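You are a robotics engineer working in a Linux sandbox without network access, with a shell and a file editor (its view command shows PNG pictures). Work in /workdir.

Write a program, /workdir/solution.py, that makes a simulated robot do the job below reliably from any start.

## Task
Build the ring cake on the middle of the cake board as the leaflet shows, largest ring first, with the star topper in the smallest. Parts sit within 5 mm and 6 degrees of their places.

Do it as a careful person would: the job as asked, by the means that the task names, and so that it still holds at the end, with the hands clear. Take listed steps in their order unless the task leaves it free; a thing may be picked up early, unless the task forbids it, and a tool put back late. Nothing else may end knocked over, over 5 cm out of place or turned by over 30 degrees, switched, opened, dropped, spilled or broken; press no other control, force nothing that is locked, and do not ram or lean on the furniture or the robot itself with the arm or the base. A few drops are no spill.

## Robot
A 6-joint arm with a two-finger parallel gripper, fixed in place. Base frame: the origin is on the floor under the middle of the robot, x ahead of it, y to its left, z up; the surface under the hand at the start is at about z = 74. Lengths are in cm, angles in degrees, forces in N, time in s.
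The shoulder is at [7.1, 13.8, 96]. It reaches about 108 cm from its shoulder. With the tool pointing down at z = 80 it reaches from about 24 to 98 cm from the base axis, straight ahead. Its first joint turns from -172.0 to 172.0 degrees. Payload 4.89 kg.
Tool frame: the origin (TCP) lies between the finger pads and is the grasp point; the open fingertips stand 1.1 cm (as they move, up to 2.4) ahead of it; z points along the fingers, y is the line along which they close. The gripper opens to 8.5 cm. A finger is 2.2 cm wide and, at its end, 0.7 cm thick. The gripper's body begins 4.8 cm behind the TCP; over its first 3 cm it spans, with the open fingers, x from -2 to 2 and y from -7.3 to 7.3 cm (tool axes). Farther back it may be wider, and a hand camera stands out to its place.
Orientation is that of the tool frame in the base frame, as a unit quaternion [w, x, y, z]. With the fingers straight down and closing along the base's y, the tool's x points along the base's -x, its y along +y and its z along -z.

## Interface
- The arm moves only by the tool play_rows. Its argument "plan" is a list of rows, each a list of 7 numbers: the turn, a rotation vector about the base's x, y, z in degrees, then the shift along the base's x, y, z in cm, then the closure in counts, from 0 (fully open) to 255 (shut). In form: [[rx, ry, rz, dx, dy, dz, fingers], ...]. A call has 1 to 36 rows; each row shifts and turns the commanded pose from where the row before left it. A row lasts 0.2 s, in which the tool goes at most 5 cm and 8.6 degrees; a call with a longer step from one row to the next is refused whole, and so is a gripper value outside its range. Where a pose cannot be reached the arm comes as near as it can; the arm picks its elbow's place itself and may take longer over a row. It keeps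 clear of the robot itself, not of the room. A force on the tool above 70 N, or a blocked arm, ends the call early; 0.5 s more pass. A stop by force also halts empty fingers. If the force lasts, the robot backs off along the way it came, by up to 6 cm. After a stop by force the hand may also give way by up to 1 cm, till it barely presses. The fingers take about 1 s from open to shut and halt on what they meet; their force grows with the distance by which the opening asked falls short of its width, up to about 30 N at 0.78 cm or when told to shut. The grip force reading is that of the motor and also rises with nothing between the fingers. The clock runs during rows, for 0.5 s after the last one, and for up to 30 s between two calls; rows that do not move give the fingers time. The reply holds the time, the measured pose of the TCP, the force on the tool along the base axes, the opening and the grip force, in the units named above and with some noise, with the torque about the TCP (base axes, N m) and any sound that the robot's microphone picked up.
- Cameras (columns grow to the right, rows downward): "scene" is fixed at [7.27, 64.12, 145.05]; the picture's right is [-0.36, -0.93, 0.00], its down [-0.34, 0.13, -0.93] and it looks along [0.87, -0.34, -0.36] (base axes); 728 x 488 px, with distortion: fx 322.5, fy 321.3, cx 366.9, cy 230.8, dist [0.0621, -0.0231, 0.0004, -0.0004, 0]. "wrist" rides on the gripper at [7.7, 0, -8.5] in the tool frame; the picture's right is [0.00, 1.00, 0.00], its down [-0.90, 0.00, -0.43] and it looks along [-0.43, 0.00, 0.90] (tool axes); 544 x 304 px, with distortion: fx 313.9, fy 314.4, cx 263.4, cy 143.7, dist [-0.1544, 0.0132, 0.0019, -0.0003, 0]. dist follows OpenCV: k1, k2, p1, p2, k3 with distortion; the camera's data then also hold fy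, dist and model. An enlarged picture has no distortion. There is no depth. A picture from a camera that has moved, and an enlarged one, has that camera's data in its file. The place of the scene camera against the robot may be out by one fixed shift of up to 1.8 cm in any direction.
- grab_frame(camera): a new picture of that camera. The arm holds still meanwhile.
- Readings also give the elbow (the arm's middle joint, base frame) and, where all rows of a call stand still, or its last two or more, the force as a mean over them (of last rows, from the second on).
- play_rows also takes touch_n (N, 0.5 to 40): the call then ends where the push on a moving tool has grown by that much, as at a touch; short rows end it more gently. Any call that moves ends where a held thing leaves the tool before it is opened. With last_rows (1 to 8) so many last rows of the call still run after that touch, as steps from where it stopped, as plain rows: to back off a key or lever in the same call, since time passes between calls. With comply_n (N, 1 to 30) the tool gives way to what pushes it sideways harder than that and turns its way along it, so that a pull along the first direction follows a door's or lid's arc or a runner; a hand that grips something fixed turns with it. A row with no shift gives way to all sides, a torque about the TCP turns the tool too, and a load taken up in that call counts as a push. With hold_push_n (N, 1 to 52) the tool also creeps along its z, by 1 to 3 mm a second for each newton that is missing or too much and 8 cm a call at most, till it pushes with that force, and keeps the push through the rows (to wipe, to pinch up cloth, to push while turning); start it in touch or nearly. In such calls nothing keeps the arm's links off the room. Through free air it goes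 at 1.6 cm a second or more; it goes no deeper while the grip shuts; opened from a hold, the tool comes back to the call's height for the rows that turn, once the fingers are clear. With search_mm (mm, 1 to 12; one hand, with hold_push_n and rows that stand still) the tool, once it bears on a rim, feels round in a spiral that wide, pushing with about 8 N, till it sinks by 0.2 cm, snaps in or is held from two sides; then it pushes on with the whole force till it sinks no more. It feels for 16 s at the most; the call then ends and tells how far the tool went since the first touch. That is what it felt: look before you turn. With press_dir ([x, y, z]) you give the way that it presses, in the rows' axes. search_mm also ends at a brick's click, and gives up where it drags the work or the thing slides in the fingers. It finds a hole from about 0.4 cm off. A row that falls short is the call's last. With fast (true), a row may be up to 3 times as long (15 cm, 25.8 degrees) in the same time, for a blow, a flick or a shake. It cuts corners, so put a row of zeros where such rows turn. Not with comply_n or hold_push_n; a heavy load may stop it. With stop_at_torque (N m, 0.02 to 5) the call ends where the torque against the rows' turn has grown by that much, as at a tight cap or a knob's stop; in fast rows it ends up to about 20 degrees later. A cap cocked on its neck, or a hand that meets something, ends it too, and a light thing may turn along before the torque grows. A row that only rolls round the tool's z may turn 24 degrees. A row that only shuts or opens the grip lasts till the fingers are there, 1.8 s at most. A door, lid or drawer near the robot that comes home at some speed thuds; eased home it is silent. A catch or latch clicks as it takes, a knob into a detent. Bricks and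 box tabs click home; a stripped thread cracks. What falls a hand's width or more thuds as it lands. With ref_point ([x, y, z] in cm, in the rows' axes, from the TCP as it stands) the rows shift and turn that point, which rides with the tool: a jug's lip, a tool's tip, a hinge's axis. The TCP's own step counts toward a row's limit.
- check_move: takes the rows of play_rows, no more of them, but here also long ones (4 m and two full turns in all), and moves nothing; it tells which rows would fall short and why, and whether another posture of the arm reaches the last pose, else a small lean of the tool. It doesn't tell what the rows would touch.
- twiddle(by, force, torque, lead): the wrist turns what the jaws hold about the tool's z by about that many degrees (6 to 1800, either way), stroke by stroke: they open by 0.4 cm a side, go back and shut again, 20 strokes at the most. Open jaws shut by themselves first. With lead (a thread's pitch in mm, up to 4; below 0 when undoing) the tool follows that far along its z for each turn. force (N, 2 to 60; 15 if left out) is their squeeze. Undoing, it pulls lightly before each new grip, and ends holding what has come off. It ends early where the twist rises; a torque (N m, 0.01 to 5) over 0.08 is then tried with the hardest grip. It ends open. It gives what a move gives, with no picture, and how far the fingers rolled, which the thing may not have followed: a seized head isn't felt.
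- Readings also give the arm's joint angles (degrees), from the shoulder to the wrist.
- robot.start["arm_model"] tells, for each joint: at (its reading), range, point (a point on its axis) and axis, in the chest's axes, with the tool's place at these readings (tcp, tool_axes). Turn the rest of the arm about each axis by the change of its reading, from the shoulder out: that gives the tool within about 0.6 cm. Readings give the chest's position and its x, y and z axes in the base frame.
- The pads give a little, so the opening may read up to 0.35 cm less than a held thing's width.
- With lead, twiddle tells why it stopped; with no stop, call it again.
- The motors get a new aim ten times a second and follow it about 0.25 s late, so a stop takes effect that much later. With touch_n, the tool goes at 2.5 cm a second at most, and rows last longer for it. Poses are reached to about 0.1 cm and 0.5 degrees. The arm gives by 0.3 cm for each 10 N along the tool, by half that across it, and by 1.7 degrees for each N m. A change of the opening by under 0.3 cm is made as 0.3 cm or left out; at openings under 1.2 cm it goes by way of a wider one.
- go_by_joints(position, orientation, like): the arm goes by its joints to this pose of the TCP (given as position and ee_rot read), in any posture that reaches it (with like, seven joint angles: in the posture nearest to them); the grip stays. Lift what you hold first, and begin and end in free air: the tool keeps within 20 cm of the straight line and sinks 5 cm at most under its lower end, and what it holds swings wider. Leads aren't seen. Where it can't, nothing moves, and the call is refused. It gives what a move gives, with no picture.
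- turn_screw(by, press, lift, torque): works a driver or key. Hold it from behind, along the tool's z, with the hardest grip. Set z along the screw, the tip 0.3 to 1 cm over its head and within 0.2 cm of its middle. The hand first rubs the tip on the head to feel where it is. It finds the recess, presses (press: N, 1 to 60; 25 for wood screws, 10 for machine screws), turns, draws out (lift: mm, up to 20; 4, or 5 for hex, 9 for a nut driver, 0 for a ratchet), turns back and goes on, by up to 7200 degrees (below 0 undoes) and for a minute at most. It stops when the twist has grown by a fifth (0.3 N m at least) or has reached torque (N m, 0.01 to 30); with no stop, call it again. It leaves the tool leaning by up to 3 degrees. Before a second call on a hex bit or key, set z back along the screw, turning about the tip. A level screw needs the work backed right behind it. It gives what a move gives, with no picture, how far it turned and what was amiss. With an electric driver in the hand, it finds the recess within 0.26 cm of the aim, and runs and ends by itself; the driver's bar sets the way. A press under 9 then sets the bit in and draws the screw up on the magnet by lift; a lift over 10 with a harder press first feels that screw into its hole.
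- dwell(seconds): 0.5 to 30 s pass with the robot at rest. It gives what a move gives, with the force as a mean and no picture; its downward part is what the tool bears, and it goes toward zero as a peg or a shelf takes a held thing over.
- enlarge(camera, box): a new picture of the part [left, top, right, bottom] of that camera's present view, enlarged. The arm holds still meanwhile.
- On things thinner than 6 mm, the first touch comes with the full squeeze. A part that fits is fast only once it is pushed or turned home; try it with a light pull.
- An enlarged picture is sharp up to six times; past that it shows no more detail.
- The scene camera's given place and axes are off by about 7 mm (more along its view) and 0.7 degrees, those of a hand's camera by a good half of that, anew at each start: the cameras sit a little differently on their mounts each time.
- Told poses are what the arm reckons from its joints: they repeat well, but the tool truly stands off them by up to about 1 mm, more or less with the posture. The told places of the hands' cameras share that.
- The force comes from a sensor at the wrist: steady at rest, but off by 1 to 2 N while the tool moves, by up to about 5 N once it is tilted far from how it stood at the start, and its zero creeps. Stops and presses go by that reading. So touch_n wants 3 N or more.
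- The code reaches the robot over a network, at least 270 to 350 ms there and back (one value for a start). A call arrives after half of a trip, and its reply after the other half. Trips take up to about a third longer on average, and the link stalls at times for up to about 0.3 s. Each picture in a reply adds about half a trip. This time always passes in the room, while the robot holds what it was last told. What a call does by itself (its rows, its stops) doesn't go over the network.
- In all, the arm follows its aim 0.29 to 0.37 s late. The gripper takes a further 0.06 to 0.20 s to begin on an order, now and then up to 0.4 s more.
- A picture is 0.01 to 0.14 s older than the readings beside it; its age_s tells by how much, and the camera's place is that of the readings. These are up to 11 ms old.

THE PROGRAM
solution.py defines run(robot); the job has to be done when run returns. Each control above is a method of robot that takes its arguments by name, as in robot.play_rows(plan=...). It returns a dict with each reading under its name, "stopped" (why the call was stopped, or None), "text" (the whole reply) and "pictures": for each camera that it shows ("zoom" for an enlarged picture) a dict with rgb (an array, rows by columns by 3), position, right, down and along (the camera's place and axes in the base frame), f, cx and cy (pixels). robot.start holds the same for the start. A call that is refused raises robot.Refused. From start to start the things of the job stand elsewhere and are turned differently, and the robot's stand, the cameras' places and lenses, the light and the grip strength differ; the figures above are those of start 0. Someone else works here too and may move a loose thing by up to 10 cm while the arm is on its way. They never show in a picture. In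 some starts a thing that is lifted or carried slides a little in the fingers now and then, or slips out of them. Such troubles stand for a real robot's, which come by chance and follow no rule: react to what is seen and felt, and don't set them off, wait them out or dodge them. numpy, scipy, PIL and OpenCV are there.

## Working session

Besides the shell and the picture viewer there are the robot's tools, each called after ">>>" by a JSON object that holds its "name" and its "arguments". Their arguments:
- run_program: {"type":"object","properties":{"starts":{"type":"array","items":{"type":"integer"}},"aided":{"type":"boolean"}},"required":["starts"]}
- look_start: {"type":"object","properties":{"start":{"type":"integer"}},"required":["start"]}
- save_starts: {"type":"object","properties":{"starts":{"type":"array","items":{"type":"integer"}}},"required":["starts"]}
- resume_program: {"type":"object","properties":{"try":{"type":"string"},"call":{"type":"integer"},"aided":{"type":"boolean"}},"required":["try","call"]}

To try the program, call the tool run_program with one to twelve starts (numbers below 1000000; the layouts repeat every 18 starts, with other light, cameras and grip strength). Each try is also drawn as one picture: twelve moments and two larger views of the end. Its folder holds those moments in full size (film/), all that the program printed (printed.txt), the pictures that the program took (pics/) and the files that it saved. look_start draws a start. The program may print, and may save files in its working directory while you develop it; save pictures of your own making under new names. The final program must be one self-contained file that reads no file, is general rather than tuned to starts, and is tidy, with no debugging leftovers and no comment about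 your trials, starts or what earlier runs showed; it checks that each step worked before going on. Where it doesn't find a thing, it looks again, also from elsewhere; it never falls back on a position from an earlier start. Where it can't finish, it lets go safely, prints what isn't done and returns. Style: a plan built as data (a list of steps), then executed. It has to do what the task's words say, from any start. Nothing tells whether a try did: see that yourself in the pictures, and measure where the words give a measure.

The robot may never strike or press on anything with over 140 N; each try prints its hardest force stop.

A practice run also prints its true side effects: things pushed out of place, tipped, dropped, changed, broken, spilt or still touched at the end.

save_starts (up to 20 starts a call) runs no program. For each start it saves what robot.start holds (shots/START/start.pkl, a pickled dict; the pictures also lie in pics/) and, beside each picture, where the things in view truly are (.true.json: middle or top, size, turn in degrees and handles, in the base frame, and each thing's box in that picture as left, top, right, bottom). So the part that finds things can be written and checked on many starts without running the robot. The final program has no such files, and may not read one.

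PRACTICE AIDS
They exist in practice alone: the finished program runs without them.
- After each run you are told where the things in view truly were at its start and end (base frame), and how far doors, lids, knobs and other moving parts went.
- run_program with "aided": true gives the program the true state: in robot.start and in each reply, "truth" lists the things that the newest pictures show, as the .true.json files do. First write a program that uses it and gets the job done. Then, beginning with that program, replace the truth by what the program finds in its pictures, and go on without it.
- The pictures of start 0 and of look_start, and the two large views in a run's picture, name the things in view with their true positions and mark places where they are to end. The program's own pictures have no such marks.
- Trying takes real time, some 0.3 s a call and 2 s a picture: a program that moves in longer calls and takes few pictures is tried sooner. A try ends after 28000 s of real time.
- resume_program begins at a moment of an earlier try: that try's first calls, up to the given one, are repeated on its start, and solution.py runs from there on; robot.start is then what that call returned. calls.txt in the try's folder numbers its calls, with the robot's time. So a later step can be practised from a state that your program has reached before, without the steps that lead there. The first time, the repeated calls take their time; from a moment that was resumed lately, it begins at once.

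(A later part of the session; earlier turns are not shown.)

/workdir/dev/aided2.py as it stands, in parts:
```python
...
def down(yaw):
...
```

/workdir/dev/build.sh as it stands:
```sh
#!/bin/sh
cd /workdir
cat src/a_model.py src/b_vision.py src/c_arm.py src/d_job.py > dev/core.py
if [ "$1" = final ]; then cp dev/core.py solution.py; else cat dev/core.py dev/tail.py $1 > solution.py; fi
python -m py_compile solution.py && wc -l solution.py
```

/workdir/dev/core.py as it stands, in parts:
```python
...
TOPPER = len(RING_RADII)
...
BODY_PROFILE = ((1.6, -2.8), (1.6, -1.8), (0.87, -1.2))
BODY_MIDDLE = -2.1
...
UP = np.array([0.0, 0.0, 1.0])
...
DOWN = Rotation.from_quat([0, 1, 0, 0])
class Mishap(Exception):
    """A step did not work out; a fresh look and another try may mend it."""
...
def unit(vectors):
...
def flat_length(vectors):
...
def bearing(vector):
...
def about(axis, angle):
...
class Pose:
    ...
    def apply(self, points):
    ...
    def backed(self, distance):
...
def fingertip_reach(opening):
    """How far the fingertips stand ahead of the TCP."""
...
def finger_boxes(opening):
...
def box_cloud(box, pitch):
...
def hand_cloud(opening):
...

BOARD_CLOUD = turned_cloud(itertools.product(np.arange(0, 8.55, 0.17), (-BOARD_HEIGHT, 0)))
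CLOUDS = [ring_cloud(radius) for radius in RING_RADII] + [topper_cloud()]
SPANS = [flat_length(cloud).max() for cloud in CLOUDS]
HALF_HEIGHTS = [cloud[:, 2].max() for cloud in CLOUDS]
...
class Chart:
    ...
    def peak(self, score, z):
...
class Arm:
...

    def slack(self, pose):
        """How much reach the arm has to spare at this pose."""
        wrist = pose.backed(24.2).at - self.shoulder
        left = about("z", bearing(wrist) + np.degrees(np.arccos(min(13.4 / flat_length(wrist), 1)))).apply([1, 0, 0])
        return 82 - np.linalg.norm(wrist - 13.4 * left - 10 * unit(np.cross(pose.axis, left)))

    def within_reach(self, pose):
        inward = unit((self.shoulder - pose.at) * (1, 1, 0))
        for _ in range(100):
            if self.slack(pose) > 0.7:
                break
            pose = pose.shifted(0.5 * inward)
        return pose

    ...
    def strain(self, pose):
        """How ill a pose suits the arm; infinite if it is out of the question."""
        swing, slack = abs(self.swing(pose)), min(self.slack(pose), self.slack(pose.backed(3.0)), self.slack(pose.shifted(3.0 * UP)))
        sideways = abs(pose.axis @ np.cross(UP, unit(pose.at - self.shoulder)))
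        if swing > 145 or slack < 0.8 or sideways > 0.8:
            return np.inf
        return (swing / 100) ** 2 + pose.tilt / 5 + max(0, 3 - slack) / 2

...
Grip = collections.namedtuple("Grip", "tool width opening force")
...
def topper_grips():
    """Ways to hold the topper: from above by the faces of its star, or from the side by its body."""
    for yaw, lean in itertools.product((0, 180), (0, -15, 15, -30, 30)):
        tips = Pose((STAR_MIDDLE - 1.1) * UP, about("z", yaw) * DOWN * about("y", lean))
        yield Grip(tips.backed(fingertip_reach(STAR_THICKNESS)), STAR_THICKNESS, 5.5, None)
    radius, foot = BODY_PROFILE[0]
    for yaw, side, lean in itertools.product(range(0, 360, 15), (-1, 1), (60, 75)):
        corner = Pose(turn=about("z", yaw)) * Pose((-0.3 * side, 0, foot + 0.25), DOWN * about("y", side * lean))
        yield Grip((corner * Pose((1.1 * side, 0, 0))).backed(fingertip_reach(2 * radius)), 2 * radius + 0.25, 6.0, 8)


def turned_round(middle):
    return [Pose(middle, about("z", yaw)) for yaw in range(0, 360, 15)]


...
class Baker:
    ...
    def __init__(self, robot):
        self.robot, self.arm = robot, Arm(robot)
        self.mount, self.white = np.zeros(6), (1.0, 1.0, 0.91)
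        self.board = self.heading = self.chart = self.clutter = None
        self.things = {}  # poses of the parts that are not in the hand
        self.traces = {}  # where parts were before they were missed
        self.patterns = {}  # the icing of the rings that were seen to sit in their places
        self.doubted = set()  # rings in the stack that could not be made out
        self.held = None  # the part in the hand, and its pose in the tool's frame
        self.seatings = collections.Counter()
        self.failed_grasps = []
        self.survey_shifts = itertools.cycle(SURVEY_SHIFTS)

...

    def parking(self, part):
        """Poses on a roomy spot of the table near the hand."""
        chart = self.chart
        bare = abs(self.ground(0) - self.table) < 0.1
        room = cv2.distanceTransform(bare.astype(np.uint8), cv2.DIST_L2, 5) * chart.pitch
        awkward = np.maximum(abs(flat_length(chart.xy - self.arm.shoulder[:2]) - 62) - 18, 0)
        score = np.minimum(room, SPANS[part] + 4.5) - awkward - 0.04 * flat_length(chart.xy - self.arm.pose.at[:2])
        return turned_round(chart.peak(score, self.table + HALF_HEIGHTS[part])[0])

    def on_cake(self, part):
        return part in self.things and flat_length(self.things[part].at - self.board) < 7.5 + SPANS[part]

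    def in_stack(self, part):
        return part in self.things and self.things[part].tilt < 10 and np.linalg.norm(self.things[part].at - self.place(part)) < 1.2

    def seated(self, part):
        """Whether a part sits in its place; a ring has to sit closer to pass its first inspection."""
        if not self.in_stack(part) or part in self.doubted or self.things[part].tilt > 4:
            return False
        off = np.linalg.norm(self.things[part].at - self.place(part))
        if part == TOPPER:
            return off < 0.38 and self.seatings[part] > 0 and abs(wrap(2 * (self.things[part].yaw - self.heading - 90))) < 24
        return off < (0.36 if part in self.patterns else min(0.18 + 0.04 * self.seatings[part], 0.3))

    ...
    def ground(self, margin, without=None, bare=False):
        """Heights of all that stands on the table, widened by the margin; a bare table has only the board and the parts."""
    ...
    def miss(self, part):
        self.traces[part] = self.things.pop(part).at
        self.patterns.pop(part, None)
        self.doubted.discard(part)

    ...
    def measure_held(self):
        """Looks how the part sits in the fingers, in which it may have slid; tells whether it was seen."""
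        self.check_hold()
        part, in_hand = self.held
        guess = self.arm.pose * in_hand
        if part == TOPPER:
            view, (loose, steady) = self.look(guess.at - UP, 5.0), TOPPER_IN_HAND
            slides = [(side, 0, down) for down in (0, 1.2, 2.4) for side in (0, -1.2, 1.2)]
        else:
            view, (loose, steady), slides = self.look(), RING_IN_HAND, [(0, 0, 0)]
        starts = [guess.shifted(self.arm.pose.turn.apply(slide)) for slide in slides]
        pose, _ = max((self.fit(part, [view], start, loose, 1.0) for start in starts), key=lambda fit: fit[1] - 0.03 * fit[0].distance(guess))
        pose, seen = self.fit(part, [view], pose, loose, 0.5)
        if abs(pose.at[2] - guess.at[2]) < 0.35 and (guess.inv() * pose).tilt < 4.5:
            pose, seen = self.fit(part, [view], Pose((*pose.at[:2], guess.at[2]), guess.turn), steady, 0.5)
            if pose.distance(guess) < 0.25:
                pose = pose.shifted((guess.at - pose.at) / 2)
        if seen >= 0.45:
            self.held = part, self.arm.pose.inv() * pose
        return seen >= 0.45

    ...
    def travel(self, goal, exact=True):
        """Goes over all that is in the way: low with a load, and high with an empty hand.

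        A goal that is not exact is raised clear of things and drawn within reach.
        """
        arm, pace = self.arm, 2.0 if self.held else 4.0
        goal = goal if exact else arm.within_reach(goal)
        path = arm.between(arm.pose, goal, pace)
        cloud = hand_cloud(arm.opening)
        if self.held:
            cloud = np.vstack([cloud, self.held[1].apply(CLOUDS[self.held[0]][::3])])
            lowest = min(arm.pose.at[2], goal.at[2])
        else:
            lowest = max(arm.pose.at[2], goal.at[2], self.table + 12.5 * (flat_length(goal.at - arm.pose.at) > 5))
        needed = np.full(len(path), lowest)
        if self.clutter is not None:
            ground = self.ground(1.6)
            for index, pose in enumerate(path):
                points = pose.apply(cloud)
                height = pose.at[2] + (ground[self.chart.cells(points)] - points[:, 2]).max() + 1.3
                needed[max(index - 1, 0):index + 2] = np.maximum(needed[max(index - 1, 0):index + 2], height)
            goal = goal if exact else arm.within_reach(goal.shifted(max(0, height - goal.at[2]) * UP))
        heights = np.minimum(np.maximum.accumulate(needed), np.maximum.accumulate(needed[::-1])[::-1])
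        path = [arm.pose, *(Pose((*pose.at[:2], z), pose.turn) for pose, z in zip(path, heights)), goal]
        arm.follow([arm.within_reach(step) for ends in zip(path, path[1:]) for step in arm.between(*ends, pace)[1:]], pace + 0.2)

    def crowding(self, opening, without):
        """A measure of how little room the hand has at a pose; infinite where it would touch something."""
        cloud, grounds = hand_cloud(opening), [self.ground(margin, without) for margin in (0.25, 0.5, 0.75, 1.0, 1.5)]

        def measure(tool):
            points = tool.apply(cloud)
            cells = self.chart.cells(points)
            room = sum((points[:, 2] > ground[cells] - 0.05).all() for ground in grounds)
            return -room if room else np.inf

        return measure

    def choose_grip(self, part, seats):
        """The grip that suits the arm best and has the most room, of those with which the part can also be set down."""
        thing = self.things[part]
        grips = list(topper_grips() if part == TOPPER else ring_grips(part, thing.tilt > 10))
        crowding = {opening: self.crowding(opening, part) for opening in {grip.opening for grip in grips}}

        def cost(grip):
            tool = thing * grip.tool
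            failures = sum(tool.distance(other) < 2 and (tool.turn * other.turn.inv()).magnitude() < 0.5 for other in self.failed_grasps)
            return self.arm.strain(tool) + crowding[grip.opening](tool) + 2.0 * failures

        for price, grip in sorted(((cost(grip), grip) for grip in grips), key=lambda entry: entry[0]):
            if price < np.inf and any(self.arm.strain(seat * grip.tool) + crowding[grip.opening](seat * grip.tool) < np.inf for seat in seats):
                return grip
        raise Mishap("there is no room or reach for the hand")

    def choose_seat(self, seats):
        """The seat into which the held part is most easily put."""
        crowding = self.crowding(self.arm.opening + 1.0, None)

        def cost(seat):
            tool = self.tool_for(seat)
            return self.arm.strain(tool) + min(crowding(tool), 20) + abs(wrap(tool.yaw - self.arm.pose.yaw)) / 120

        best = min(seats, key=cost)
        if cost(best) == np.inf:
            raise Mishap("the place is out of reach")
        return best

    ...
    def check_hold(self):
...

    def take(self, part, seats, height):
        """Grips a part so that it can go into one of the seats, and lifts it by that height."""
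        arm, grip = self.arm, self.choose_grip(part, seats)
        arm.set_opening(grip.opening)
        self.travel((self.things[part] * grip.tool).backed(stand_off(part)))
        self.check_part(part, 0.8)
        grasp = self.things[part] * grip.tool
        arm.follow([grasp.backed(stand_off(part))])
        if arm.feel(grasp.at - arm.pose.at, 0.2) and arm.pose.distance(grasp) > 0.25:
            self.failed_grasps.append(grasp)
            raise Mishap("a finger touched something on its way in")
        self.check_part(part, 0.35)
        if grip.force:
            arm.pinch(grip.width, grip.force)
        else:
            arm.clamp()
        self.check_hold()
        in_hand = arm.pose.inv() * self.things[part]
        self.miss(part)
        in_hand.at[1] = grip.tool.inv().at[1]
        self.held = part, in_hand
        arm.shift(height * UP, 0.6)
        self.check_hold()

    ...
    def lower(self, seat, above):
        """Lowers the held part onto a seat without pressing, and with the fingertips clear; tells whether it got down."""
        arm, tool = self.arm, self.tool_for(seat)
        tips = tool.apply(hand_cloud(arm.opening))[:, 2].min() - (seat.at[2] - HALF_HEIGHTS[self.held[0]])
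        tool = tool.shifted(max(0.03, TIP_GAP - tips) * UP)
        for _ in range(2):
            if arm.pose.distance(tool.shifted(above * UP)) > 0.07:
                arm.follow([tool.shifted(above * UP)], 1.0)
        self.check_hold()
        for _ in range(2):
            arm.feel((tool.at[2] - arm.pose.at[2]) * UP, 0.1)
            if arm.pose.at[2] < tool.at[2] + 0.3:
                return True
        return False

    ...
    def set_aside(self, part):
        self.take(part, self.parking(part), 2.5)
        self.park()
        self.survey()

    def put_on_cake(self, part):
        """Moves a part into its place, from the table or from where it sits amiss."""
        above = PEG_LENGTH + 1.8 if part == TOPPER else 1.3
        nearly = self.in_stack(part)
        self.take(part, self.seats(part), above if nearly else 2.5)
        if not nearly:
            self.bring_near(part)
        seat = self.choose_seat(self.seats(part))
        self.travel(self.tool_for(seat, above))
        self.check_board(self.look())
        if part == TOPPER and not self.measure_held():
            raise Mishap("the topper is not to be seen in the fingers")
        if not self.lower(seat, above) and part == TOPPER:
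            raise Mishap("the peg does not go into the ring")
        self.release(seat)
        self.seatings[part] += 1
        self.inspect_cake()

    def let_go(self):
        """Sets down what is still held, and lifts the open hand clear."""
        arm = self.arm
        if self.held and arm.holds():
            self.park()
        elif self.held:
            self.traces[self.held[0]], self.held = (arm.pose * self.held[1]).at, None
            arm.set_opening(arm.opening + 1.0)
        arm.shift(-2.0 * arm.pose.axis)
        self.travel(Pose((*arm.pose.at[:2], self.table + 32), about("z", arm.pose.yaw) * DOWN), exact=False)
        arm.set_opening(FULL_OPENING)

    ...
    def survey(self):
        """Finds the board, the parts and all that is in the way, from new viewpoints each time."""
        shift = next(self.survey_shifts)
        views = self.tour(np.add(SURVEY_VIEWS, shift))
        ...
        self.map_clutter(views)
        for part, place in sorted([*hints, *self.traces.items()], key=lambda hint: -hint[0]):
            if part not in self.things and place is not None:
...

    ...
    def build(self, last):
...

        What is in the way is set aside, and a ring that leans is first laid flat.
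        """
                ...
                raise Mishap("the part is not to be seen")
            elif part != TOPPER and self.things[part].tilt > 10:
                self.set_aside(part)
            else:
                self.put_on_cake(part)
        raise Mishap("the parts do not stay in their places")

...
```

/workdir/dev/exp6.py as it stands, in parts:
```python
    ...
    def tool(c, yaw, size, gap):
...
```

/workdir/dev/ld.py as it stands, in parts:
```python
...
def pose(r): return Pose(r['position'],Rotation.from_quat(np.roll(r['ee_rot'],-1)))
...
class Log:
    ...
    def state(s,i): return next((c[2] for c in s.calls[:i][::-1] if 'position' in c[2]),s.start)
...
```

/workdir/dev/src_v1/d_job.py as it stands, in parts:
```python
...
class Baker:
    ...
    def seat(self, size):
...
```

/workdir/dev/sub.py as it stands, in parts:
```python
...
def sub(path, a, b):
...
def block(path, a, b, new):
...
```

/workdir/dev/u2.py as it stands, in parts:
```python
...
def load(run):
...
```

```bash
cd /workdir && cat dev/tail.py && echo ------ && cat dev/slip3.py && echo ------ && cat dev/G.sh && echo ----- && cat dev/sub.py && cat dev/ld.py && ls tries 2>/dev/null | tail -20; ls
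```

```text
# ======== development wrapper ========
import pickle, time, traceback
np.set_printoptions(precision=2, suppress=True, linewidth=200)
Pose.__repr__ = lambda p: 'P(%s y%.0f t%.1f)' % (p.at, wrap(p.yaw), p.tilt)
View.__repr__ = lambda v: 'V'
np.set_printoptions(legacy='1.25')
_DS = [13.2, 11.9, 10.6, 9.3, 8.0, 6.7, 5.4]
class _Rec:
    def __init__(s, robot):
        s.r = robot; s.start = robot.start; s.Refused = robot.Refused; s.calls = []; s.truth = {}; s.clock = 0; s.lines = []; s.depth = 0; s.brief = []
    def __getattr__(s, name):
        def call(**k):
            r = getattr(s.r, name)(**k); s.calls.append((name, k, r)); s.clock = r.get('clock', s.clock)
            if r.get('stopped') and 'as much as' not in r['stopped'] or r.get('heard') or any('out of reach' in key for key in r): _log('!! %s %s %s' % (r.get('stopped'), r.get('heard'), [key for key in r if 'reach' in key]))
            for t in r.get('truth') or []:
                key = int(np.argmin([abs(d - max(t['size'])) for d in _DS])) if t['name'] == 'almond ring' else 7 if t['name'] == 'star topper' else t['name']
                old = s.truth.get(key)
                if old is None or np.linalg.norm(np.subtract(old['centre'], t['centre'])) > 0.05 or old.get('tilt') != t.get('tilt'):
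                    if old: _log('   truth %s %s yaw %s tilt %s' % (key, t['centre'], t.get('yaw'), t.get('tilt')))
                s.truth[key] = t
            return r
        return call
_R = None
def _log(text):
    _R.lines.append('%3d %5.0f %s%s' % (len(_R.calls), _R.clock, '  ' * _R.depth, text))
def _trace(owner, name, before=False, extra=lambda a: ''):
    f = getattr(owner, name) if owner else globals()[name]
    def g(*a, **k):
        args = [x for x in a[bool(owner):] if isinstance(x, (int, float, str, Pose))]
        if before: _log('> %s %s' % (name, args))
        _R.depth += before
        try: r = f(*a, **k)
        except Mishap as e:
            if not hasattr(e, 'seen'): e.seen = 1; _log('MISHAP in %s: %s' % (name, e)); _R.brief.append('%s%s@%d:%s' % (name, args[:1] if args and not isinstance(args[0], Pose) else '', len(_R.calls), str(e)[:40]))
            raise
        finally: _R.depth -= before
        if name not in ('play', 'check_hold', 'check_part', 'check_board') and (not before or r is not None or extra(a)): _log('%s %s -> %s %s' % (name, args, r, extra(a)))
        return r
    setattr(owner, name, g) if owner else globals().__setitem__(name, g)
for _n in 'find_board build put_on_cake set_aside take park bring_near let_go release search'.split(): _trace(Baker, _n, True)
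_trace(Baker, 'calibrate', True, lambda a: '%s %s' % (a[0].board, a[0].mount))
_trace(Baker, 'survey', True, lambda a: '%s %.1f %s' % (a[0].board, a[0].heading, a[0].things))
_trace(Baker, 'inspect_cake', True, lambda a: ' '.join('%d:%.2f' % (p, np.linalg.norm(a[0].things[p].at - a[0].place(p))) for p in sorted(a[0].things) if a[0].on_cake(p)) + ' doubt %s' % sorted(a[0].doubted))
_trace(Baker, 'locate_board', False, lambda a: a[0].board)
_trace(Baker, 'measure_held', False, lambda a: (a[0].held, a[0].arm.pose * a[0].held[1], a[0].arm.squeeze))
_trace(Baker, 'lower', False, lambda a: (a[0].arm.pose * a[0].held[1], a[0].arm.squeeze))
for _n in 'choose_grip choose_seat fit measure check_part check_board check_hold'.split(): _trace(Baker, _n)
_trace(Arm, 'pinch', False, lambda a: (a[0].asked, a[0].opening, a[0].squeeze))
_trace(Arm, 'play')
PLAN = [(n, getattr(Baker, f.__name__), a) for n, f, a in PLAN]
_run = run
def run(robot):
    global _R
    _R = _Rec(robot); t0 = time.time()
    try: _run(_R)
    except Exception:
        _log(traceback.format_exc()); print(traceback.format_exc()[-700:])
    print('takes', sum('> take ' in l for l in _R.lines), _R.brief, '%.0fs' % (time.time() - t0))
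    if getattr(robot, 'replay', False) is not True:
        open('log.txt', 'w').write('\n'.join(_R.lines) + '\n'); pickle.dump((robot.start, _R.calls), open('calls.pkl', 'wb'))
------

# ======== injected slips ========
import random
_B = None
_init = Baker.__init__
def _i(s, robot):
    global _B, _rng
    _init(s, robot); _B = s; _rng = random.Random(int(robot.start['pictures']['wrist']['rgb'].sum())); s.nslip = collections.Counter()
Baker.__init__ = _i
_play = Arm.play
def _p(arm, rows, **g):
    b = _B
    if b.held and len(rows) > 3 and b.nslip[b.held[0]] < NSLIP and b.held[0] in SLIP_PARTS and arm.holds():
        at = (arm.pose * b.held[1]).at + np.cumsum(np.array(rows)[:, 3:6], 0)
        d = flat_length(at - b.board)
        ok = [k for k in range(len(rows) - 1) if 0.8 < d[k] < 12 or (b.held[0] == TOPPER and ANYWHERE and not g)]
        if ok and _rng.random() < PSLIP:
            k = _rng.choice(ok); b.nslip[b.held[0]] += 1; asked = arm.asked
            _play(arm, rows[:k + 1], **g); arm.set_opening(arm.opening + 1.5); 
            if b.held[0] == TOPPER: arm.set_opening(5)
            arm.shift(0.05 * UP); 
            t = _R.truth.get(b.held[0]); _log('INJECT %d d %.1f' % (b.held[0], d[k])); _R.brief.append('INJ%d' % b.held[0])
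            b.__dict__['inj'] = True
            arm.squeeze = 0
            raise Mishap('injected slip')
    return _play(arm, rows, **g)
Arm.play = _p
NSLIP, PSLIP, SLIP_PARTS, ANYWHERE = 1, 1.0, (7,), False
------
#!/bin/bash
cut -c1-210 /workdir/runs/$1/log.txt | awk -v a=$2 -v b=$3 '$1>=a && $1<=b' | grep "measure_held\|lower \|choose_grip\|truth ${4:-7}\|pinch\|MISHAP\|!!\|INJ\|measure \[${4:-7}, 1\|> park\|> set_aside\|choose_seat\|inspect_cake \[\] -" | sed -E 's/ +/ /g; s/^ ?([0-9]+) [0-9]+/\1/; s/([0-9]\.[0-9]{2})[0-9]+/\1/g; s/\[\] -> //; s/-> (None|True) //; s/; the commanded.*//' | cut -c1-135
-----
A,B,C,D=['/workdir/src/'+f for f in ('a_model.py','b_vision.py','c_arm.py','d_job.py')]
def sub(path, a, b):
    s=open(path).read(); assert s.count(a)==1,(path,a[:60],s.count(a)); open(path,'w').write(s.replace(a,b))
def block(path, a, b, new):
    s=open(path).read(); assert s.count(a)==1,(a,s.count(a)); i=s.index(a); j=s.index(b,i+1); open(path,'w').write(s[:i]+new+s[j:])
import sys, pickle; sys.path.insert(0,'/workdir/dev')
from core import *
np.set_printoptions(precision=2,suppress=True,linewidth=200,legacy='1.25')
Pose.__repr__ = lambda p: 'P(%s y%.0f t%.1f)' % (p.at, wrap(p.yaw), p.tilt)
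DS=[13.2,11.9,10.6,9.3,8.0,6.7,5.4]
def pose(r): return Pose(r['position'],Rotation.from_quat(np.roll(r['ee_rot'],-1)))
def truth(r): return {(int(np.argmin([abs(d-max(t['size'])) for d in DS])) if t['name']=='almond ring' else 7 if t['name']=='star topper' else t['name']):t for t in r.get('truth') or []}
class Log:
    def __init__(s,run):
        s.start,s.calls=pickle.load(open(f'/workdir/runs/{run}/calls.pkl','rb'))
        s.frames=[i+1 for i,(n,k,r) in enumerate(s.calls) if n=='grab_frame' and 'wrist' in r['pictures']]
        s.zooms=[i+1 for i,(n,k,r) in enumerate(s.calls) if n=='enlarge']
        s.mount,s.white=np.zeros(6),(1,1,.91)
        v=s.view(s.frames[0]); m=spot_board([v],Chart(v.tool.at,30),75.2)
        a=v.pixels(m+10*circle(90)); a=a[sample(v.clear,a,0)>0]
        s.white=np.median([sample(p,a) for p in np.moveaxis(v.colour,2,0)],axis=1)*WHITE_OVER_TABLE
        s.lines=open(f'/workdir/runs/{run}/log.txt').read().split('\n')
        import re
        l=[l for l in s.lines if 'calibrate [] -> None' in l][-1]
        b,m=re.findall(r'\[([^\]]+)\]',l.split('None')[1]); s.board=np.array(b.split(),float); s.mount=np.array(m.split(),float)
    def view(s,i):
        r=s.state(i); return View(list(s.reply(i)['pictures'].values())[-1],pose(r),r['opening'],s.mount,s.white)
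    def rgb(s,i): return np.ascontiguousarray(list(s.reply(i)['pictures'].values())[-1]['rgb'],np.uint8)
    def reply(s,i): return s.calls[i-1][2]
    def state(s,i): return next((c[2] for c in s.calls[:i][::-1] if 'position' in c[2]),s.start)
    def truth(s,i):
        t=truth(s.start)
        for c in s.calls[:i]: t.update(truth(c[2]))
        return t
    def inspections(s): return [int(l.split()[0]) for l in s.lines if 'inspect_cake [] -> None' in l]
def save(name,imgs,cols=2,w=None):
    h=max(i.shape[0] for i in imgs); ww=max(i.shape[1] for i in imgs)
    imgs=[np.pad(i,((0,h-i.shape[0]),(0,ww-i.shape[1]),(0,0))) for i in imgs]
    imgs+= [imgs[0]*0]*(-len(imgs)%cols)
    m=np.vstack([np.hstack(imgs[k:k+cols]) for k in range(0,len(imgs),cols)])
    if w: m=cv2.resize(m,(w,int(m.shape[0]*w/m.shape[1])),interpolation=cv2.INTER_AREA)
    cv2.imwrite('/workdir/pics/'+name,m[...,::-1])
__pycache__
dev
overview.py
pics
runs
shots
solution.py
src
start0
```

```bash
cd /workdir && ls runs | tail -12; ls runs/027*; for d in runs/027*; do echo $d; done
```

```text
026_start30
026_start31
026_start32
026_start33
027_start33
027_start34
027_start35
027_start36
027_start37
027_start39
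027_start41
027_start46
runs/027_start33:
calls.pkl
calls.txt
film
film.png
log.txt
pics
printed.txt
solution.py

runs/027_start34:
calls.pkl
calls.txt
film
film.png
log.txt
pics
printed.txt
solution.py

runs/027_start35:
calls.pkl
calls.txt
film
film.png
log.txt
pics
printed.txt
solution.py

runs/027_start36:
calls.pkl
calls.txt
film
film.png
log.txt
pics
printed.txt
solution.py

runs/027_start37:
calls.pkl
calls.txt
film
film.png
log.txt
pics
printed.txt
solution.py

runs/027_start39:
calls.pkl
calls.txt
film
film.png
log.txt
pics
printed.txt
solution.py

runs/027_start41:
calls.pkl
calls.txt
film
film.png
log.txt
pics
printed.txt
solution.py

runs/027_start46:
calls.pkl
calls.txt
film
film.png
log.txt
pics
printed.txt
solution.py
runs/027_start33
runs/027_start34
runs/027_start35
runs/027_start36
runs/027_start37
runs/027_start39
runs/027_start41
runs/027_start46
```

```bash
cd /workdir && for s in 35 41; do echo == $s; n=$(grep INJECT runs/027_start$s/log.txt | awk '{print $1}'); dev/G.sh 027_start$s $n $((n+110)) | head -40; done; cat runs/027_start41/printed.txt | head -20
```

```text
== 35
349 INJECT 7 d 10.6
349 MISHAP in put_on_cake: injected slip
377 measure [7, 1.0] -> (P([ 66.3 -24.1 74.94] y-140 t74.7), 0.75) 
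384 inspect_cake None 0:0.14 1:0.18 2:0.10 3:0.13 4:0.17 5:0.03 6:0.12 doubt []
384 choose_grip [7] -> Grip(tool=P([-0.46 1.71 -0.86] y-75 t75.0), width=3.45, opening=6.0, force=8) 
402 truth 7 [66.4, -24.3, 75.1] yaw 4.0 tilt 103
407 pinch [3.45, 8] (2.76, 3.17, 16.7)
408 truth 7 [66.3, -24.3, 77.6] yaw 4.0 tilt 103
408 choose_seat P([68.84 -6.72 88.42] y90 t0.0) 
409 truth 7 [67.3, -21.2, 80.3] yaw 68.0 tilt 22
410 truth 7 [66.7, -19.6, 84.7] yaw 91.0 tilt 2
412 measure_held True ((7, P([-1.87 0.08 1.88] y-47 t73.3)), P([ 67.34 -19.28 84.97] y90 t1.7), 17.0)
412 choose_seat P([68.84 -6.72 88.42] y90 t0.0) 
413 truth 7 [68.3, -7.1, 91.1] yaw 91.0 tilt 1
416 measure_held True ((7, P([-1.69 0.11 1.7 ] y-45 t74.4)), P([68.69 -6.8 91.3 ] y90 t1.1), 16.8)
417 truth 7 [68.3, -7.0, 97.2] yaw 91.0 tilt 1
418 truth 7 [68.5, -7.0, 97.2] yaw 91.0 tilt 1
419 truth 7 [68.4, -7.0, 94.1] yaw 91.0 tilt 1
419 lower [P([68.84 -6.72 88.42] y90 t0.0), 3.0] (P([68.84 -6.73 94.27] y90 t0.0), 17.5)
420 truth 7 [68.4, -7.1, 92.0] yaw 86.0 tilt 4
423 truth 7 [68.9, -6.8, 88.5] yaw 73.0 tilt 0
431 measure [7, 1.0] -> (P([68.91 -6.62 88.43] y67 t0.1), 0.59) 
431 inspect_cake None 0:0.11 1:0.17 2:0.08 3:0.11 4:0.16 5:0.04 6:0.12 7:0.21 doubt []
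431 choose_grip [7] -> Grip(tool=P([0. 0. 3.11] y0 t0.0), width=0.4, opening=5.5, force=None) 
439 truth 7 [68.9, -6.8, 91.5] yaw 66.0 tilt 0
439 choose_seat P([68.84 -6.72 88.42] y90 t0.0) 
440 truth 7 [68.9, -6.9, 91.5] yaw 90.0 tilt 0
443 measure_held True ((7, P([0.04 0.05 3.18] y-0 t1.9)), P([68.78 -6.8 91.42] y90 t1.7), 20.4)
444 truth 7 [68.9, -6.8, 91.5] yaw 89.0 tilt 1
446 truth 7 [68.9, -6.9, 88.5] yaw 90.0 tilt 1
446 lower [P([68.84 -6.72 88.42] y90 t0.0), 3.0] (P([68.81 -6.77 88.4 ] y90 t0.2), 20.1)
447 truth 7 [68.9, -6.9, 88.5] yaw 90.0 tilt 0
455 measure [7, 1.0] -> (P([68.87 -6.78 88.43] y92 t0.0), 0.54) 
455 inspect_cake None 0:0.13 1:0.15 2:0.06 3:0.12 4:0.19 5:0.05 6:0.14 7:0.09 doubt []
== 41
314 INJECT 7 d 7.8
314 MISHAP in put_on_cake: injected slip
342 measure [7, 1.0] -> (P([ 70.03 -33.68 75. ] y-155 t74.9), 0.72) 
349 inspect_cake None 0:0.16 1:0.05 2:0.05 3:0.09 4:0.16 5:0.11 6:0.07 doubt []
349 choose_grip [7] -> Grip(tool=P([-0.46 1.71 -0.86] y-75 t75.0), width=3.45, opening=6.0, force=8) 
355 truth 7 [70.0, -33.8, 75.1] yaw 164.0 tilt 103
365 truth 7 [70.1, -33.8, 75.1] yaw 163.0 tilt 103
372 pinch [3.45, 8] (2.76, 3.16, 14.5)
373 truth 7 [70.1, -33.8, 77.6] yaw 163.0 tilt 103
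373 choose_seat P([ 75.13 -17.96 88.42] y89 t0.0) 
374 truth 7 [71.1, -30.6, 84.7] yaw -90.0 tilt 3
375 truth 7 [71.0, -30.4, 84.7] yaw -87.0 tilt 2
377 measure_held False ((7, P([-1.23 -0. 1.42] y-43 t75.4)), P([ 71.14 -30.26 84.62] y89 t0.2), 15.0)
377 MISHAP in bring_near: the part is not to be seen in the fingers
377 > park []
377 choose_seat P([ 68.56 -31.99 77.92] y90 t0.0) 
378 !! stopped in row 8: the force on the tool passed its limit at 147 N (the readings are from after the stop)
378 truth 7 [68.5, -31.4, 81.8] yaw -87.0 tilt 2
378 MISHAP in play: stopped in row 8: the force on the tool passed its limit at 147 N (the readings are from after the stop)
378 > park []
378 choose_seat P([ 66.81 -31.74 77.92] y90 t0.0) 
379 !! stopped in row 7: the force on the tool passed its limit at 188 N (the readings are from after the stop)
379 truth 7 [66.7, -31.1, 82.1] yaw -87.0 tilt 2
379 MISHAP in play: stopped in row 7: the force on the tool passed its limit at 188 N (the readings are from after the stop)
379 > park []
379 choose_seat P([ 65.06 -31.49 77.92] y90 t0.0) 
380 !! stopped in row 8: the force on the tool passed its limit at 195 N (the readings are from after the stop)
380 truth 7 [65.1, -31.4, 82.1] yaw -87.0 tilt 1
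380 MISHAP in play: stopped in row 8: the force on the tool passed its limit at 195 N (the readings are from after the stop)
380 > park []
380 choose_seat P([ 63.56 -31.74 77.92] y90 t0.0) 
381 !! stopped in row 8: the force on the tool passed its limit at 171 N (the readings are from after the stop)
381 truth 7 [63.7, -32.0, 81.2] yaw -87.0 tilt 2
381 MISHAP in play: stopped in row 8: the force on the tool passed its limit at 171 N (the readings are from after the stop)
381 > park []
381 choose_seat P([ 62.06 -32.24 77.92] y75 t0.0) 
382 truth 7 [61.8, -32.2, 81.0] yaw -101.0 tilt 2
383 truth 7 [61.7, -32.4, 81.0] yaw -102.0 tilt 2
384 truth 7 [61.8, -32.2, 81.0] yaw -102.0 tilt 2
384 measure_held True ((7, P([-1.93 -0. 2.04] y-48 t72.7)), P([ 62.67 -32.12 81.37] y75 t1.9), 15.0)
Could not set the star topper: there is no room or reach for the hand. Not done: set the star topper; take the hand away.
takes 13 ['INJ7', 'put_on_cake[7]@314:injected slip', 'bring_near[7]@377:the part is not to be seen in the finger', 'play@378:stopped in row 8: the force on the tool ', 'play@379:stopped in row 7: the force on the tool ', 'play@380:stopped in row 8: the force on the tool ', 'play@381:stopped in row 8: the force on the tool ', 'bring_near[7]@451:the part is not to be seen in the finger', 'choose_grip[7]@494:there is no room or reach for the hand', 'choose_grip[7]@526:there is no room or reach for the hand', 'choose_grip[7]@558:there is no room or reach for the hand'] 1171s
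```

View /workdir/runs/027_start41/film.png

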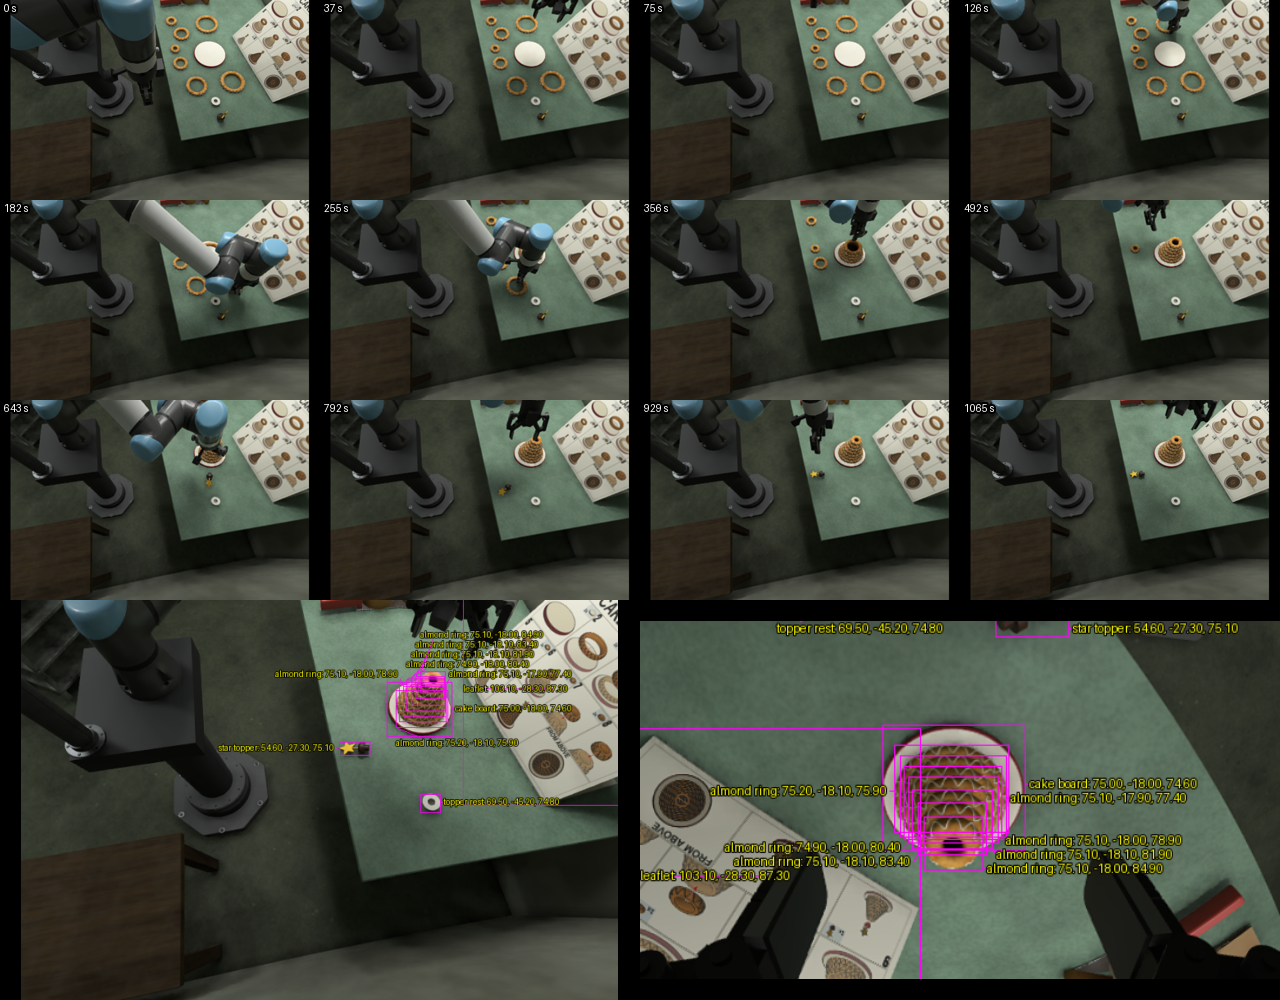

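```bash
cd /workdir && cat > dev/z1.py <<'E'
from ld import *
L=Log('027_start41')
m=L.start['arm_model']
for k in m: print(k, np.round(m[k],2).tolist() if not isinstance(m[k],(str,dict)) else m[k])
sh=np.add(L.start['chest position'],m['point'][0])
for i in (377,378,379,380,381,382,383,384,385,386):
    r=L.state(i); p=pose(r)
    wrist=p.backed(24.2).at-sh
    left=about('z',bearing(wrist)+np.degrees(np.arccos(min(13.4/flat_length(wrist),1)))).apply([1,0,0])
    w1=sh+wrist-10*unit(np.cross(p.axis,left))
    print(i,p,'x',p.turn.apply([1,0,0]),'w1',w1,'low hand %.1f'%p.apply(hand_cloud(3.2))[:,2].min(),r['ft_force'],r['joint angles'])
E
cd dev && python z1.py; grep -h "> survey\|survey \[\] ->" ../runs/02[3-7]*/log.txt | grep -o "None \[[^]]*\] [-0-9.]*" | awk '{printf "%s %.0f %.0f | ", "", $2=="["?$3:substr($2,2), $NF}' | head -c 600
```

```text
at [-67.51, 8.11, 0.0, 102.38, 110.49, 90.03, -67.57]
range [[-170.0, 170.0], [-95.0, 112.0], [0.0, 0.0], [2.0, 164.0], [-66.0, 273.0], [-170.0, 170.0], [-175.0, 175.0]]
point [[6.0, 0.0, 0.0], [18.75, 5.28, 0.0], [18.75, 5.28, 0.0], [8.94, -5.28, 42.07], [22.99, -39.2, 28.35], [34.72, -34.34, 28.35], [38.54, -43.58, 18.35]]
axis [[0.0, 0.0, 1.0], [0.92, 0.38, 0.0], [0.0, 0.0, 0.0], [0.92, 0.38, 0.0], [-0.92, -0.38, 0.0], [-0.38, 0.92, 0.0], [-0.0, -0.0, -1.0]]
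 90 0 |  90 -0 |  90 0 |  90 0 |  90 0 |  90 0 |  90 0 |  90 0 |  85 0 |  85 -0 |  85 0 |  85 0 |  85 2 |  85 0 |  85 -1 |  40 -44 |  40 -46 |  40 -45 |  40 -45 |  40 -45 |  40 -45 |  40 -45 |  40 -45 |  70 -0 |  70 -0 |  70 0 |  70 -0 |  70 0 |  70 0 |  70 -0 |  70 -0 |  70 -0 |  70 0 |  75 0 |  75 -1 |  75 0 |  75 -1 |  75 0 |  79 0 |  79 -0 |  79 0 |  78 0 |  78 -0 |  78 0 |  78 0 |  78 -1 |  78 -0 |  78 0 |  78 0 |  78 -0 |  45 -45 |  45 -45 |  45 -44 |  45 -56 |  45 -51 |  45 -48 |  45 -45 |  45 -44 |  70 -1 |  70 0 |  70 -0 |  79 0 |  79 -0 |  79 0 |  79 0 |  80 -0 |  80 -0 |  80 -0 |  8Traceback (most recent call last):
  File "/workdir/dev/z1.py", line 4, in <module>
    for k in m: print(k, np.round(m[k],2).tolist() if not isinstance(m[k],(str,dict)) else m[k])
                         ~~~~~~~~^^^^^^^^
    return _wrapfunc(a, 'round', decimals=decimals, out=out)
    return _wrapit(obj, method, *args, **kwds)
    result = getattr(arr, method)(*args, **kwds)
numpy._core._exceptions._UFuncOutputCastingError: Cannot cast ufunc 'multiply' output from dtype('float64') to dtype('bool') with casting rule 'same_kind'
```

```bash
cd /workdir/dev && sed -i 's/^for k in m: print.*$/print({k:m[k] for k in m if k not in ("at","range","point","axis")})/' z1.py && python z1.py; cat > z2.py <<'E'
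import pickle,glob,json,numpy as np
for n in range(18):
    s=pickle.load(open(f'/workdir/shots/{n}/start.pkl','rb'))
    t=[]
    for f in glob.glob(f'/workdir/shots/{n}/pics/*.true.json'):
        d=json.load(open(f)); t+= d if isinstance(d,list) else d.get('things',d)
    b=[x for x in t if isinstance(x,dict) and x['name']=='cake board']
    sh=np.add(s['chest position'],s['arm_model']['point'][0])
    print(n,b[0]['centre'] if b else None,sh.round(1), 'dist %.0f'%np.hypot(*(np.array(b[0]['centre'])-sh)[:2]) if b else '')
E
python z2.py
```

```text
{'slides': [False, False, False, False, False, False, False], 'tcp': [38.54, -43.59, 4.15], 'tool_axes': [[-1.0, -0.001, 0.0005], [-0.001, 1.0, -0.0001], [-0.0005, -0.0001, -1.0]]}
377 P([ 69.51 -30.68  83.79] y15 t75.2) x [-0.25 -0.06 -0.97] w1 [ 43.39 -31.4   82.14] low hand 75.3 [2.3, -1.0, -3.6] [-56.0, 56.3, 0.0, 106.5, 214.4, 24.3, -35.8]
378 P([ 66.92 -31.77  80.98] y15 t71.8) x [-0.3  -0.08 -0.95] w1 [ 40.76 -31.15  81.89] low hand 73.0 [-0.9, 2.4, -1.7] [-58.6, 56.2, 0.0, 109.5, 207.1, 24.6, -46.1]
379 P([ 65.12 -31.48  81.27] y15 t72.0) x [-0.3  -0.09 -0.95] w1 [ 38.98 -30.55  82.43] low hand 73.2 [-2.6, 5.8, -3.0] [-60.2, 55.0, 0.0, 112.3, 206.2, 23.5, -49.1]
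380 P([ 63.61 -31.7   81.29] y15 t72.9) x [-0.28 -0.09 -0.96] w1 [ 37.47 -30.48  82.29] low hand 73.1 [-0.5, 4.5, -0.3] [-61.9, 54.7, 0.0, 114.4, 206.2, 21.8, -51.3]
381 P([ 62.13 -32.25  80.46] y14 t73.1) x [-0.28 -0.08 -0.96] w1 [ 36.04 -30.57  81.87] low hand 72.3 [3.8, -0.7, -0.6] [-63.8, 54.5, 0.0, 116.6, 205.2, 20.5, -54.4]
382 P([ 60.18 -32.12  80.08] y0 t74.1) x [-0.27  0.   -0.96] w1 [ 34.51 -27.28  78.31] low hand 71.8 [3.7, 10.0, 7.5] [-63.6, 59.7, 0.0, 119.7, 236.8, 30.5, -28.8]
383 P([ 60.18 -32.12  80.08] y0 t74.1) x [-0.27  0.   -0.96] w1 [ 34.51 -27.28  78.31] low hand 71.8 [3.7, 10.0, 7.5] [-63.6, 59.7, 0.0, 119.7, 236.8, 30.5, -28.8]
384 P([ 60.18 -32.12  80.08] y0 t74.1) x [-0.27  0.   -0.96] w1 [ 34.51 -27.28  78.31] low hand 71.8 [3.7, 10.0, 7.5] [-63.6, 59.7, 0.0, 119.7, 236.8, 30.5, -28.8]
385 P([ 59.45 -32.15  85.55] y-1 t72.4) x [-0.3  -0.02 -0.95] w1 [ 33.88 -26.59  84.63] low hand 77.4 [1.8, -1.3, -4.0] [-64.0, 49.4, 0.0, 125.0, 229.5, 31.9, -31.8]
386 P([ 59.56 -32.18  85.49] y-1 t72.7) x [-0.3  -0.02 -0.95] w1 [ 33.99 -26.66  84.43] low hand 77.3 [2.2, -1.9, -3.6] [-63.9, 49.8, 0.0, 124.6, 230.3, 32.0, -31.6]
0 [75.0, -18.0, 74.6] [ 6.  0. 96.] dist 71
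1 [90.0, -18.0, 74.6] [ 6. -0. 96.] dist 86
2 [85.0, -13.0, 74.6] [ 6.  0. 96.] dist 80
3 [40.3, -58.7, 74.6] [ 6.  0. 96.] dist 68
4 [70.0, -8.0, 74.6] [ 6.  0. 96.] dist 65
5 [75.0, -18.0, 74.6] [ 6.  0. 96.] dist 71
6 [79.1, -11.9, 74.6] [ 6.  0. 96.] dist 74
7 [79.1, -17.2, 74.6] [ 6.  0. 96.] dist 75
8 [77.9, -22.2, 74.6] [ 6.  0. 96.] dist 75
9 [80.4, -12.5, 74.6] [ 6.  0. 96.] dist 75
10 [40.3, -65.7, 74.6] [ 6.  0. 96.] dist 74
11 [40.3, -51.6, 74.6] [ 6. -0. 96.] dist 62
12 [82.3, -16.9, 74.6] [ 6.  0. 96.] dist 78
13 [71.4, -12.4, 74.6] [ 6.  0. 96.] dist 67
14 [71.1, -7.4, 74.6] [ 6.  0. 96.] dist 66
15 [85.1, -11.6, 74.6] [ 6. -0. 96.] dist 80
16 [70.7, -12.3, 74.6] [ 6. -0. 96.] dist 66
17 [68.9, -7.0, 74.6] [ 6.  0. 96.] dist 63
```

```bash
cd /workdir && cp -r src dev/src_v4 && ls dev | tr '\n' ' ' && cat dev/replay.py 2>/dev/null | head -40; cat > dev/e30.py <<'E'
from sub import *
sub(A,'''BOARD_CLOUD = turned''','''HOUSING_CLOUD = box_cloud(((-5, 5), (-18, 5), (-5, 5)), 3.0)
BOARD_CLOUD = turned''')
block(C,'    def slack(self, pose):','    def within_reach','''    def wrist(self, pose):
        """The frame of the wrist's first joint, whose y is that joint's axis, with the tool at this pose."""
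        middle = pose.backed(24.2).at
        reach = middle - self.shoulder
        plane = about("z", bearing(reach) - np.degrees(np.arcsin(min(13.4 / flat_length(reach), 1))))
        return Pose(middle - 10 * unit(np.cross(pose.axis, plane.apply([0, 1, 0]))), plane)

    def bulk(self, pose, cloud):
        """Points of the wrist's housing, and of a cloud that rides with the tool."""
        return np.vstack([self.wrist(pose).apply(HOUSING_CLOUD), pose.apply(cloud)])

    def slack(self, pose):
        """How much reach the arm has to spare at this pose."""
        return 82 - np.linalg.norm(self.wrist(pose).apply([0, -13.4, 0]) - self.shoulder)

''')
sub(C,'''abs(pose.axis @ np.cross(UP, unit(pose.at - self.shoulder)))''','''abs(pose.axis @ self.wrist(pose).turn.apply([0, 1, 0]))''')
block(D,'''    radius, foot = BODY_PROFILE[0]''','def turned_round','''    width = 2 * BODY_PROFILE[0][0]
    for yaw, side, lean in itertools.product(range(0, 360, 15), (-1, 1), (75, 105, 130)):
        tips = Pose(turn=about("z", yaw)) * Pose((-0.6 * side, 0, BODY_MIDDLE + 0.6), DOWN * about("y", side * lean))
        yield Grip(tips.backed(fingertip_reach(width)), width + 0.25, 6.0, 8)


''')
sub(D,'''        self.traces = {}  # where parts were before they were missed''','''        self.traces = {}  # poses that parts had before they were taken or missed''')
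block(D,'''    def parking(self, part):''','    def on_cake','''    def parking(self, part):
        """Poses on a roomy spot of the table near the hand; a fallen topper may stay on its side, its star away from the robot."""
        chart, was = self.chart, self.things.get(part) or self.traces[part]
        bare = abs(self.ground(0) - self.table) < 0.1
        room = cv2.distanceTransform(bare.astype(np.uint8), cv2.DIST_L2, 5) * chart.pitch
        awkward = np.maximum(abs(flat_length(chart.xy - self.arm.shoulder[:2]) - 61) - 15, 0)
        score = np.minimum(room, SPANS[part] + HALF_HEIGHTS[part] + 3.75) - awkward - 0.04 * flat_length(chart.xy - self.arm.pose.at[:2])
        spot = chart.peak(score, self.table)[0]
        seats = turned_round(spot + HALF_HEIGHTS[part] * UP)
        if part == TOPPER and was.tilt > 45:
            turns = [about("z", bearing(spot - self.arm.shoulder) - bearing(was.axis) + off) * was.turn for off in range(-75, 76, 15)]
            seats += [Pose(spot + BODY_PROFILE[0][0] * UP, turn).backed(BODY_MIDDLE) for turn in turns]
        return seats

''')
sub(D,'''self.traces[part] = self.things.pop(part).at''','''self.traces[part] = self.things.pop(part)''')
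sub(D,'''self.traces[self.held[0]], self.held = (arm.pose * self.held[1]).at, None''','''self.traces[self.held[0]], self.held = arm.pose * self.held[1], None''')
sub(D,'''        for part, place in sorted([*hints, *self.traces.items()], key=lambda hint: -hint[0]):''','''        hints += [(part, pose.at) for part, pose in self.traces.items()]
        for part, place in sorted(hints, key=lambda hint: -hint[0]):''')
sub(D,'''    def seated(self, part):''','''    def held_from_side(self):
        return self.held[1].tilt > 55

    def seated(self, part):''')
sub(D,'''                points = pose.apply(cloud)
                height''','''                points = arm.bulk(pose, cloud)
                height''')
block(D,'''    def crowding(self''','''    def choose_grip''','''    def crowding(self, opening, without, brushing=np.inf):
        """A measure of how little room the hand has at a pose.

        It is infinite where the hand would touch something, or the price of brushing if only a finger would.
        """
        cloud, grounds = hand_cloud(opening), [self.ground(margin, without) for margin in (0.25, 0.5, 0.75, 1.0, 1.5)]

        def measure(tool):
            points = self.arm.bulk(tool, cloud)
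            cells = self.chart.cells(points)
            clear = [points[:, 2] > ground[cells] - 0.05 for ground in grounds]
            if clear[0].all():
                return -sum(map(np.all, clear))
            return brushing if clear[0][(tool.at - points) @ tool.axis > 2].all() else np.inf

        return measure

''')
sub(D,'''of those with which the part can also be set down."""''','''of those that can bring the part into a seat; None if none can."""''')
sub(D,'''                return grip
        raise Mishap("there is no room or reach for the hand")
''','''                return grip
        return None
''')
sub(D,'''self.crowding(self.arm.opening + 1.0, None)''','''self.crowding(self.arm.opening + 1.0, None, brushing=20)''')
sub(D,'''min(crowding(tool), 20)''','''crowding(tool)''')
sub(D,'''    def take(self, part, seats, height):
        """Grips a part so that it can go into one of the seats, and lifts it by that height."""
        arm, grip = self.arm, self.choose_grip(part, seats)
''','''    def take(self, part, grip, height):
        """Grips a part and lifts it by that height."""
        arm = self.arm
''')
sub(D,'''        tips = tool.apply(hand_cloud(arm.opening))[:, 2].min() - (seat.at[2] - HALF_HEIGHTS[self.held[0]])
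''','''        corners = [corner for box in finger_boxes(arm.opening) for corner in itertools.product(*box)]
        tips = tool.apply(corners)[:, 2].min() - (seat.at[2] - HALF_HEIGHTS[self.held[0]])
''')
sub(D,'''        self.take(part, self.parking(part), 2.5)
''','''        grip = self.choose_grip(part, self.parking(part))
        if not grip:
            raise Mishap("there is no room or reach for the hand")
        self.take(part, grip, 2.5)
''')
sub(D,'''    def put_on_cake(self, part):''','''    def put_on_cake(self, part, grip):''')
sub(D,'''        self.take(part, self.seats(part), above if nearly else 2.5)
        if not nearly:''','''        self.take(part, grip, above if nearly else 2.5)
        if not nearly and not self.held_from_side():''')
sub(D,'''        """Looks how the part sits in the fingers, in which it may have slid; tells whether it was seen."""
        self.check_hold()
''','''        """Looks how the part sits in the fingers, in which it may have slid; tells whether that is known.

        A topper held from the side shows too little of itself, and is taken to sit as it was gripped.
        """
        self.check_hold()
        if self.held_from_side():
            return True
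''')
sub(D,'''        What is in the way is set aside, and a ring that leans is first laid flat.''','''        What is in the way is set aside, as is a ring that leans, or a part that can't go to its place in one grip.''')
sub(D,'''            elif part != TOPPER and self.things[part].tilt > 10:
                self.set_aside(part)
            else:
                self.put_on_cake(part)''','''            elif (part == TOPPER or self.things[part].tilt <= 10) and (grip := self.choose_grip(part, self.seats(part))):
                self.put_on_cake(part, grip)
            else:
                self.set_aside(part)''')
E
cd dev && python e30.py && ./build.sh dev/slip3.py
```

```text
F.sh G.sh aided1.py aided2.py b1.py b2.py b3.py b4.py base.py build.sh calls.py col.py col2.py core.py core_v1.py e1.py e2.py e3.py e4.py exp1.py exp2.py exp3.py exp4.py exp5.py exp6.py exp7.py exp8.py k1.py ld.py mont.py p1.py p2.py q1.py q2.py q3.py q4.py q5.py q6.py q7.py round.py slip.py slip2.py slip3.py src_v1 src_v2 src_v3 src_v4 sub.py t1.py t2.py t3.py t4.py t5.py t6.py t6b.py t7.py t8.py t9.py tail.py tops.pkl u1.py u2.py u3.py u4.py v1.py v2.py v3.py v4.py vis.py w1.py w2.py w3.py w4.py w5.py z1.py z2.py 1469 solution.py
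```

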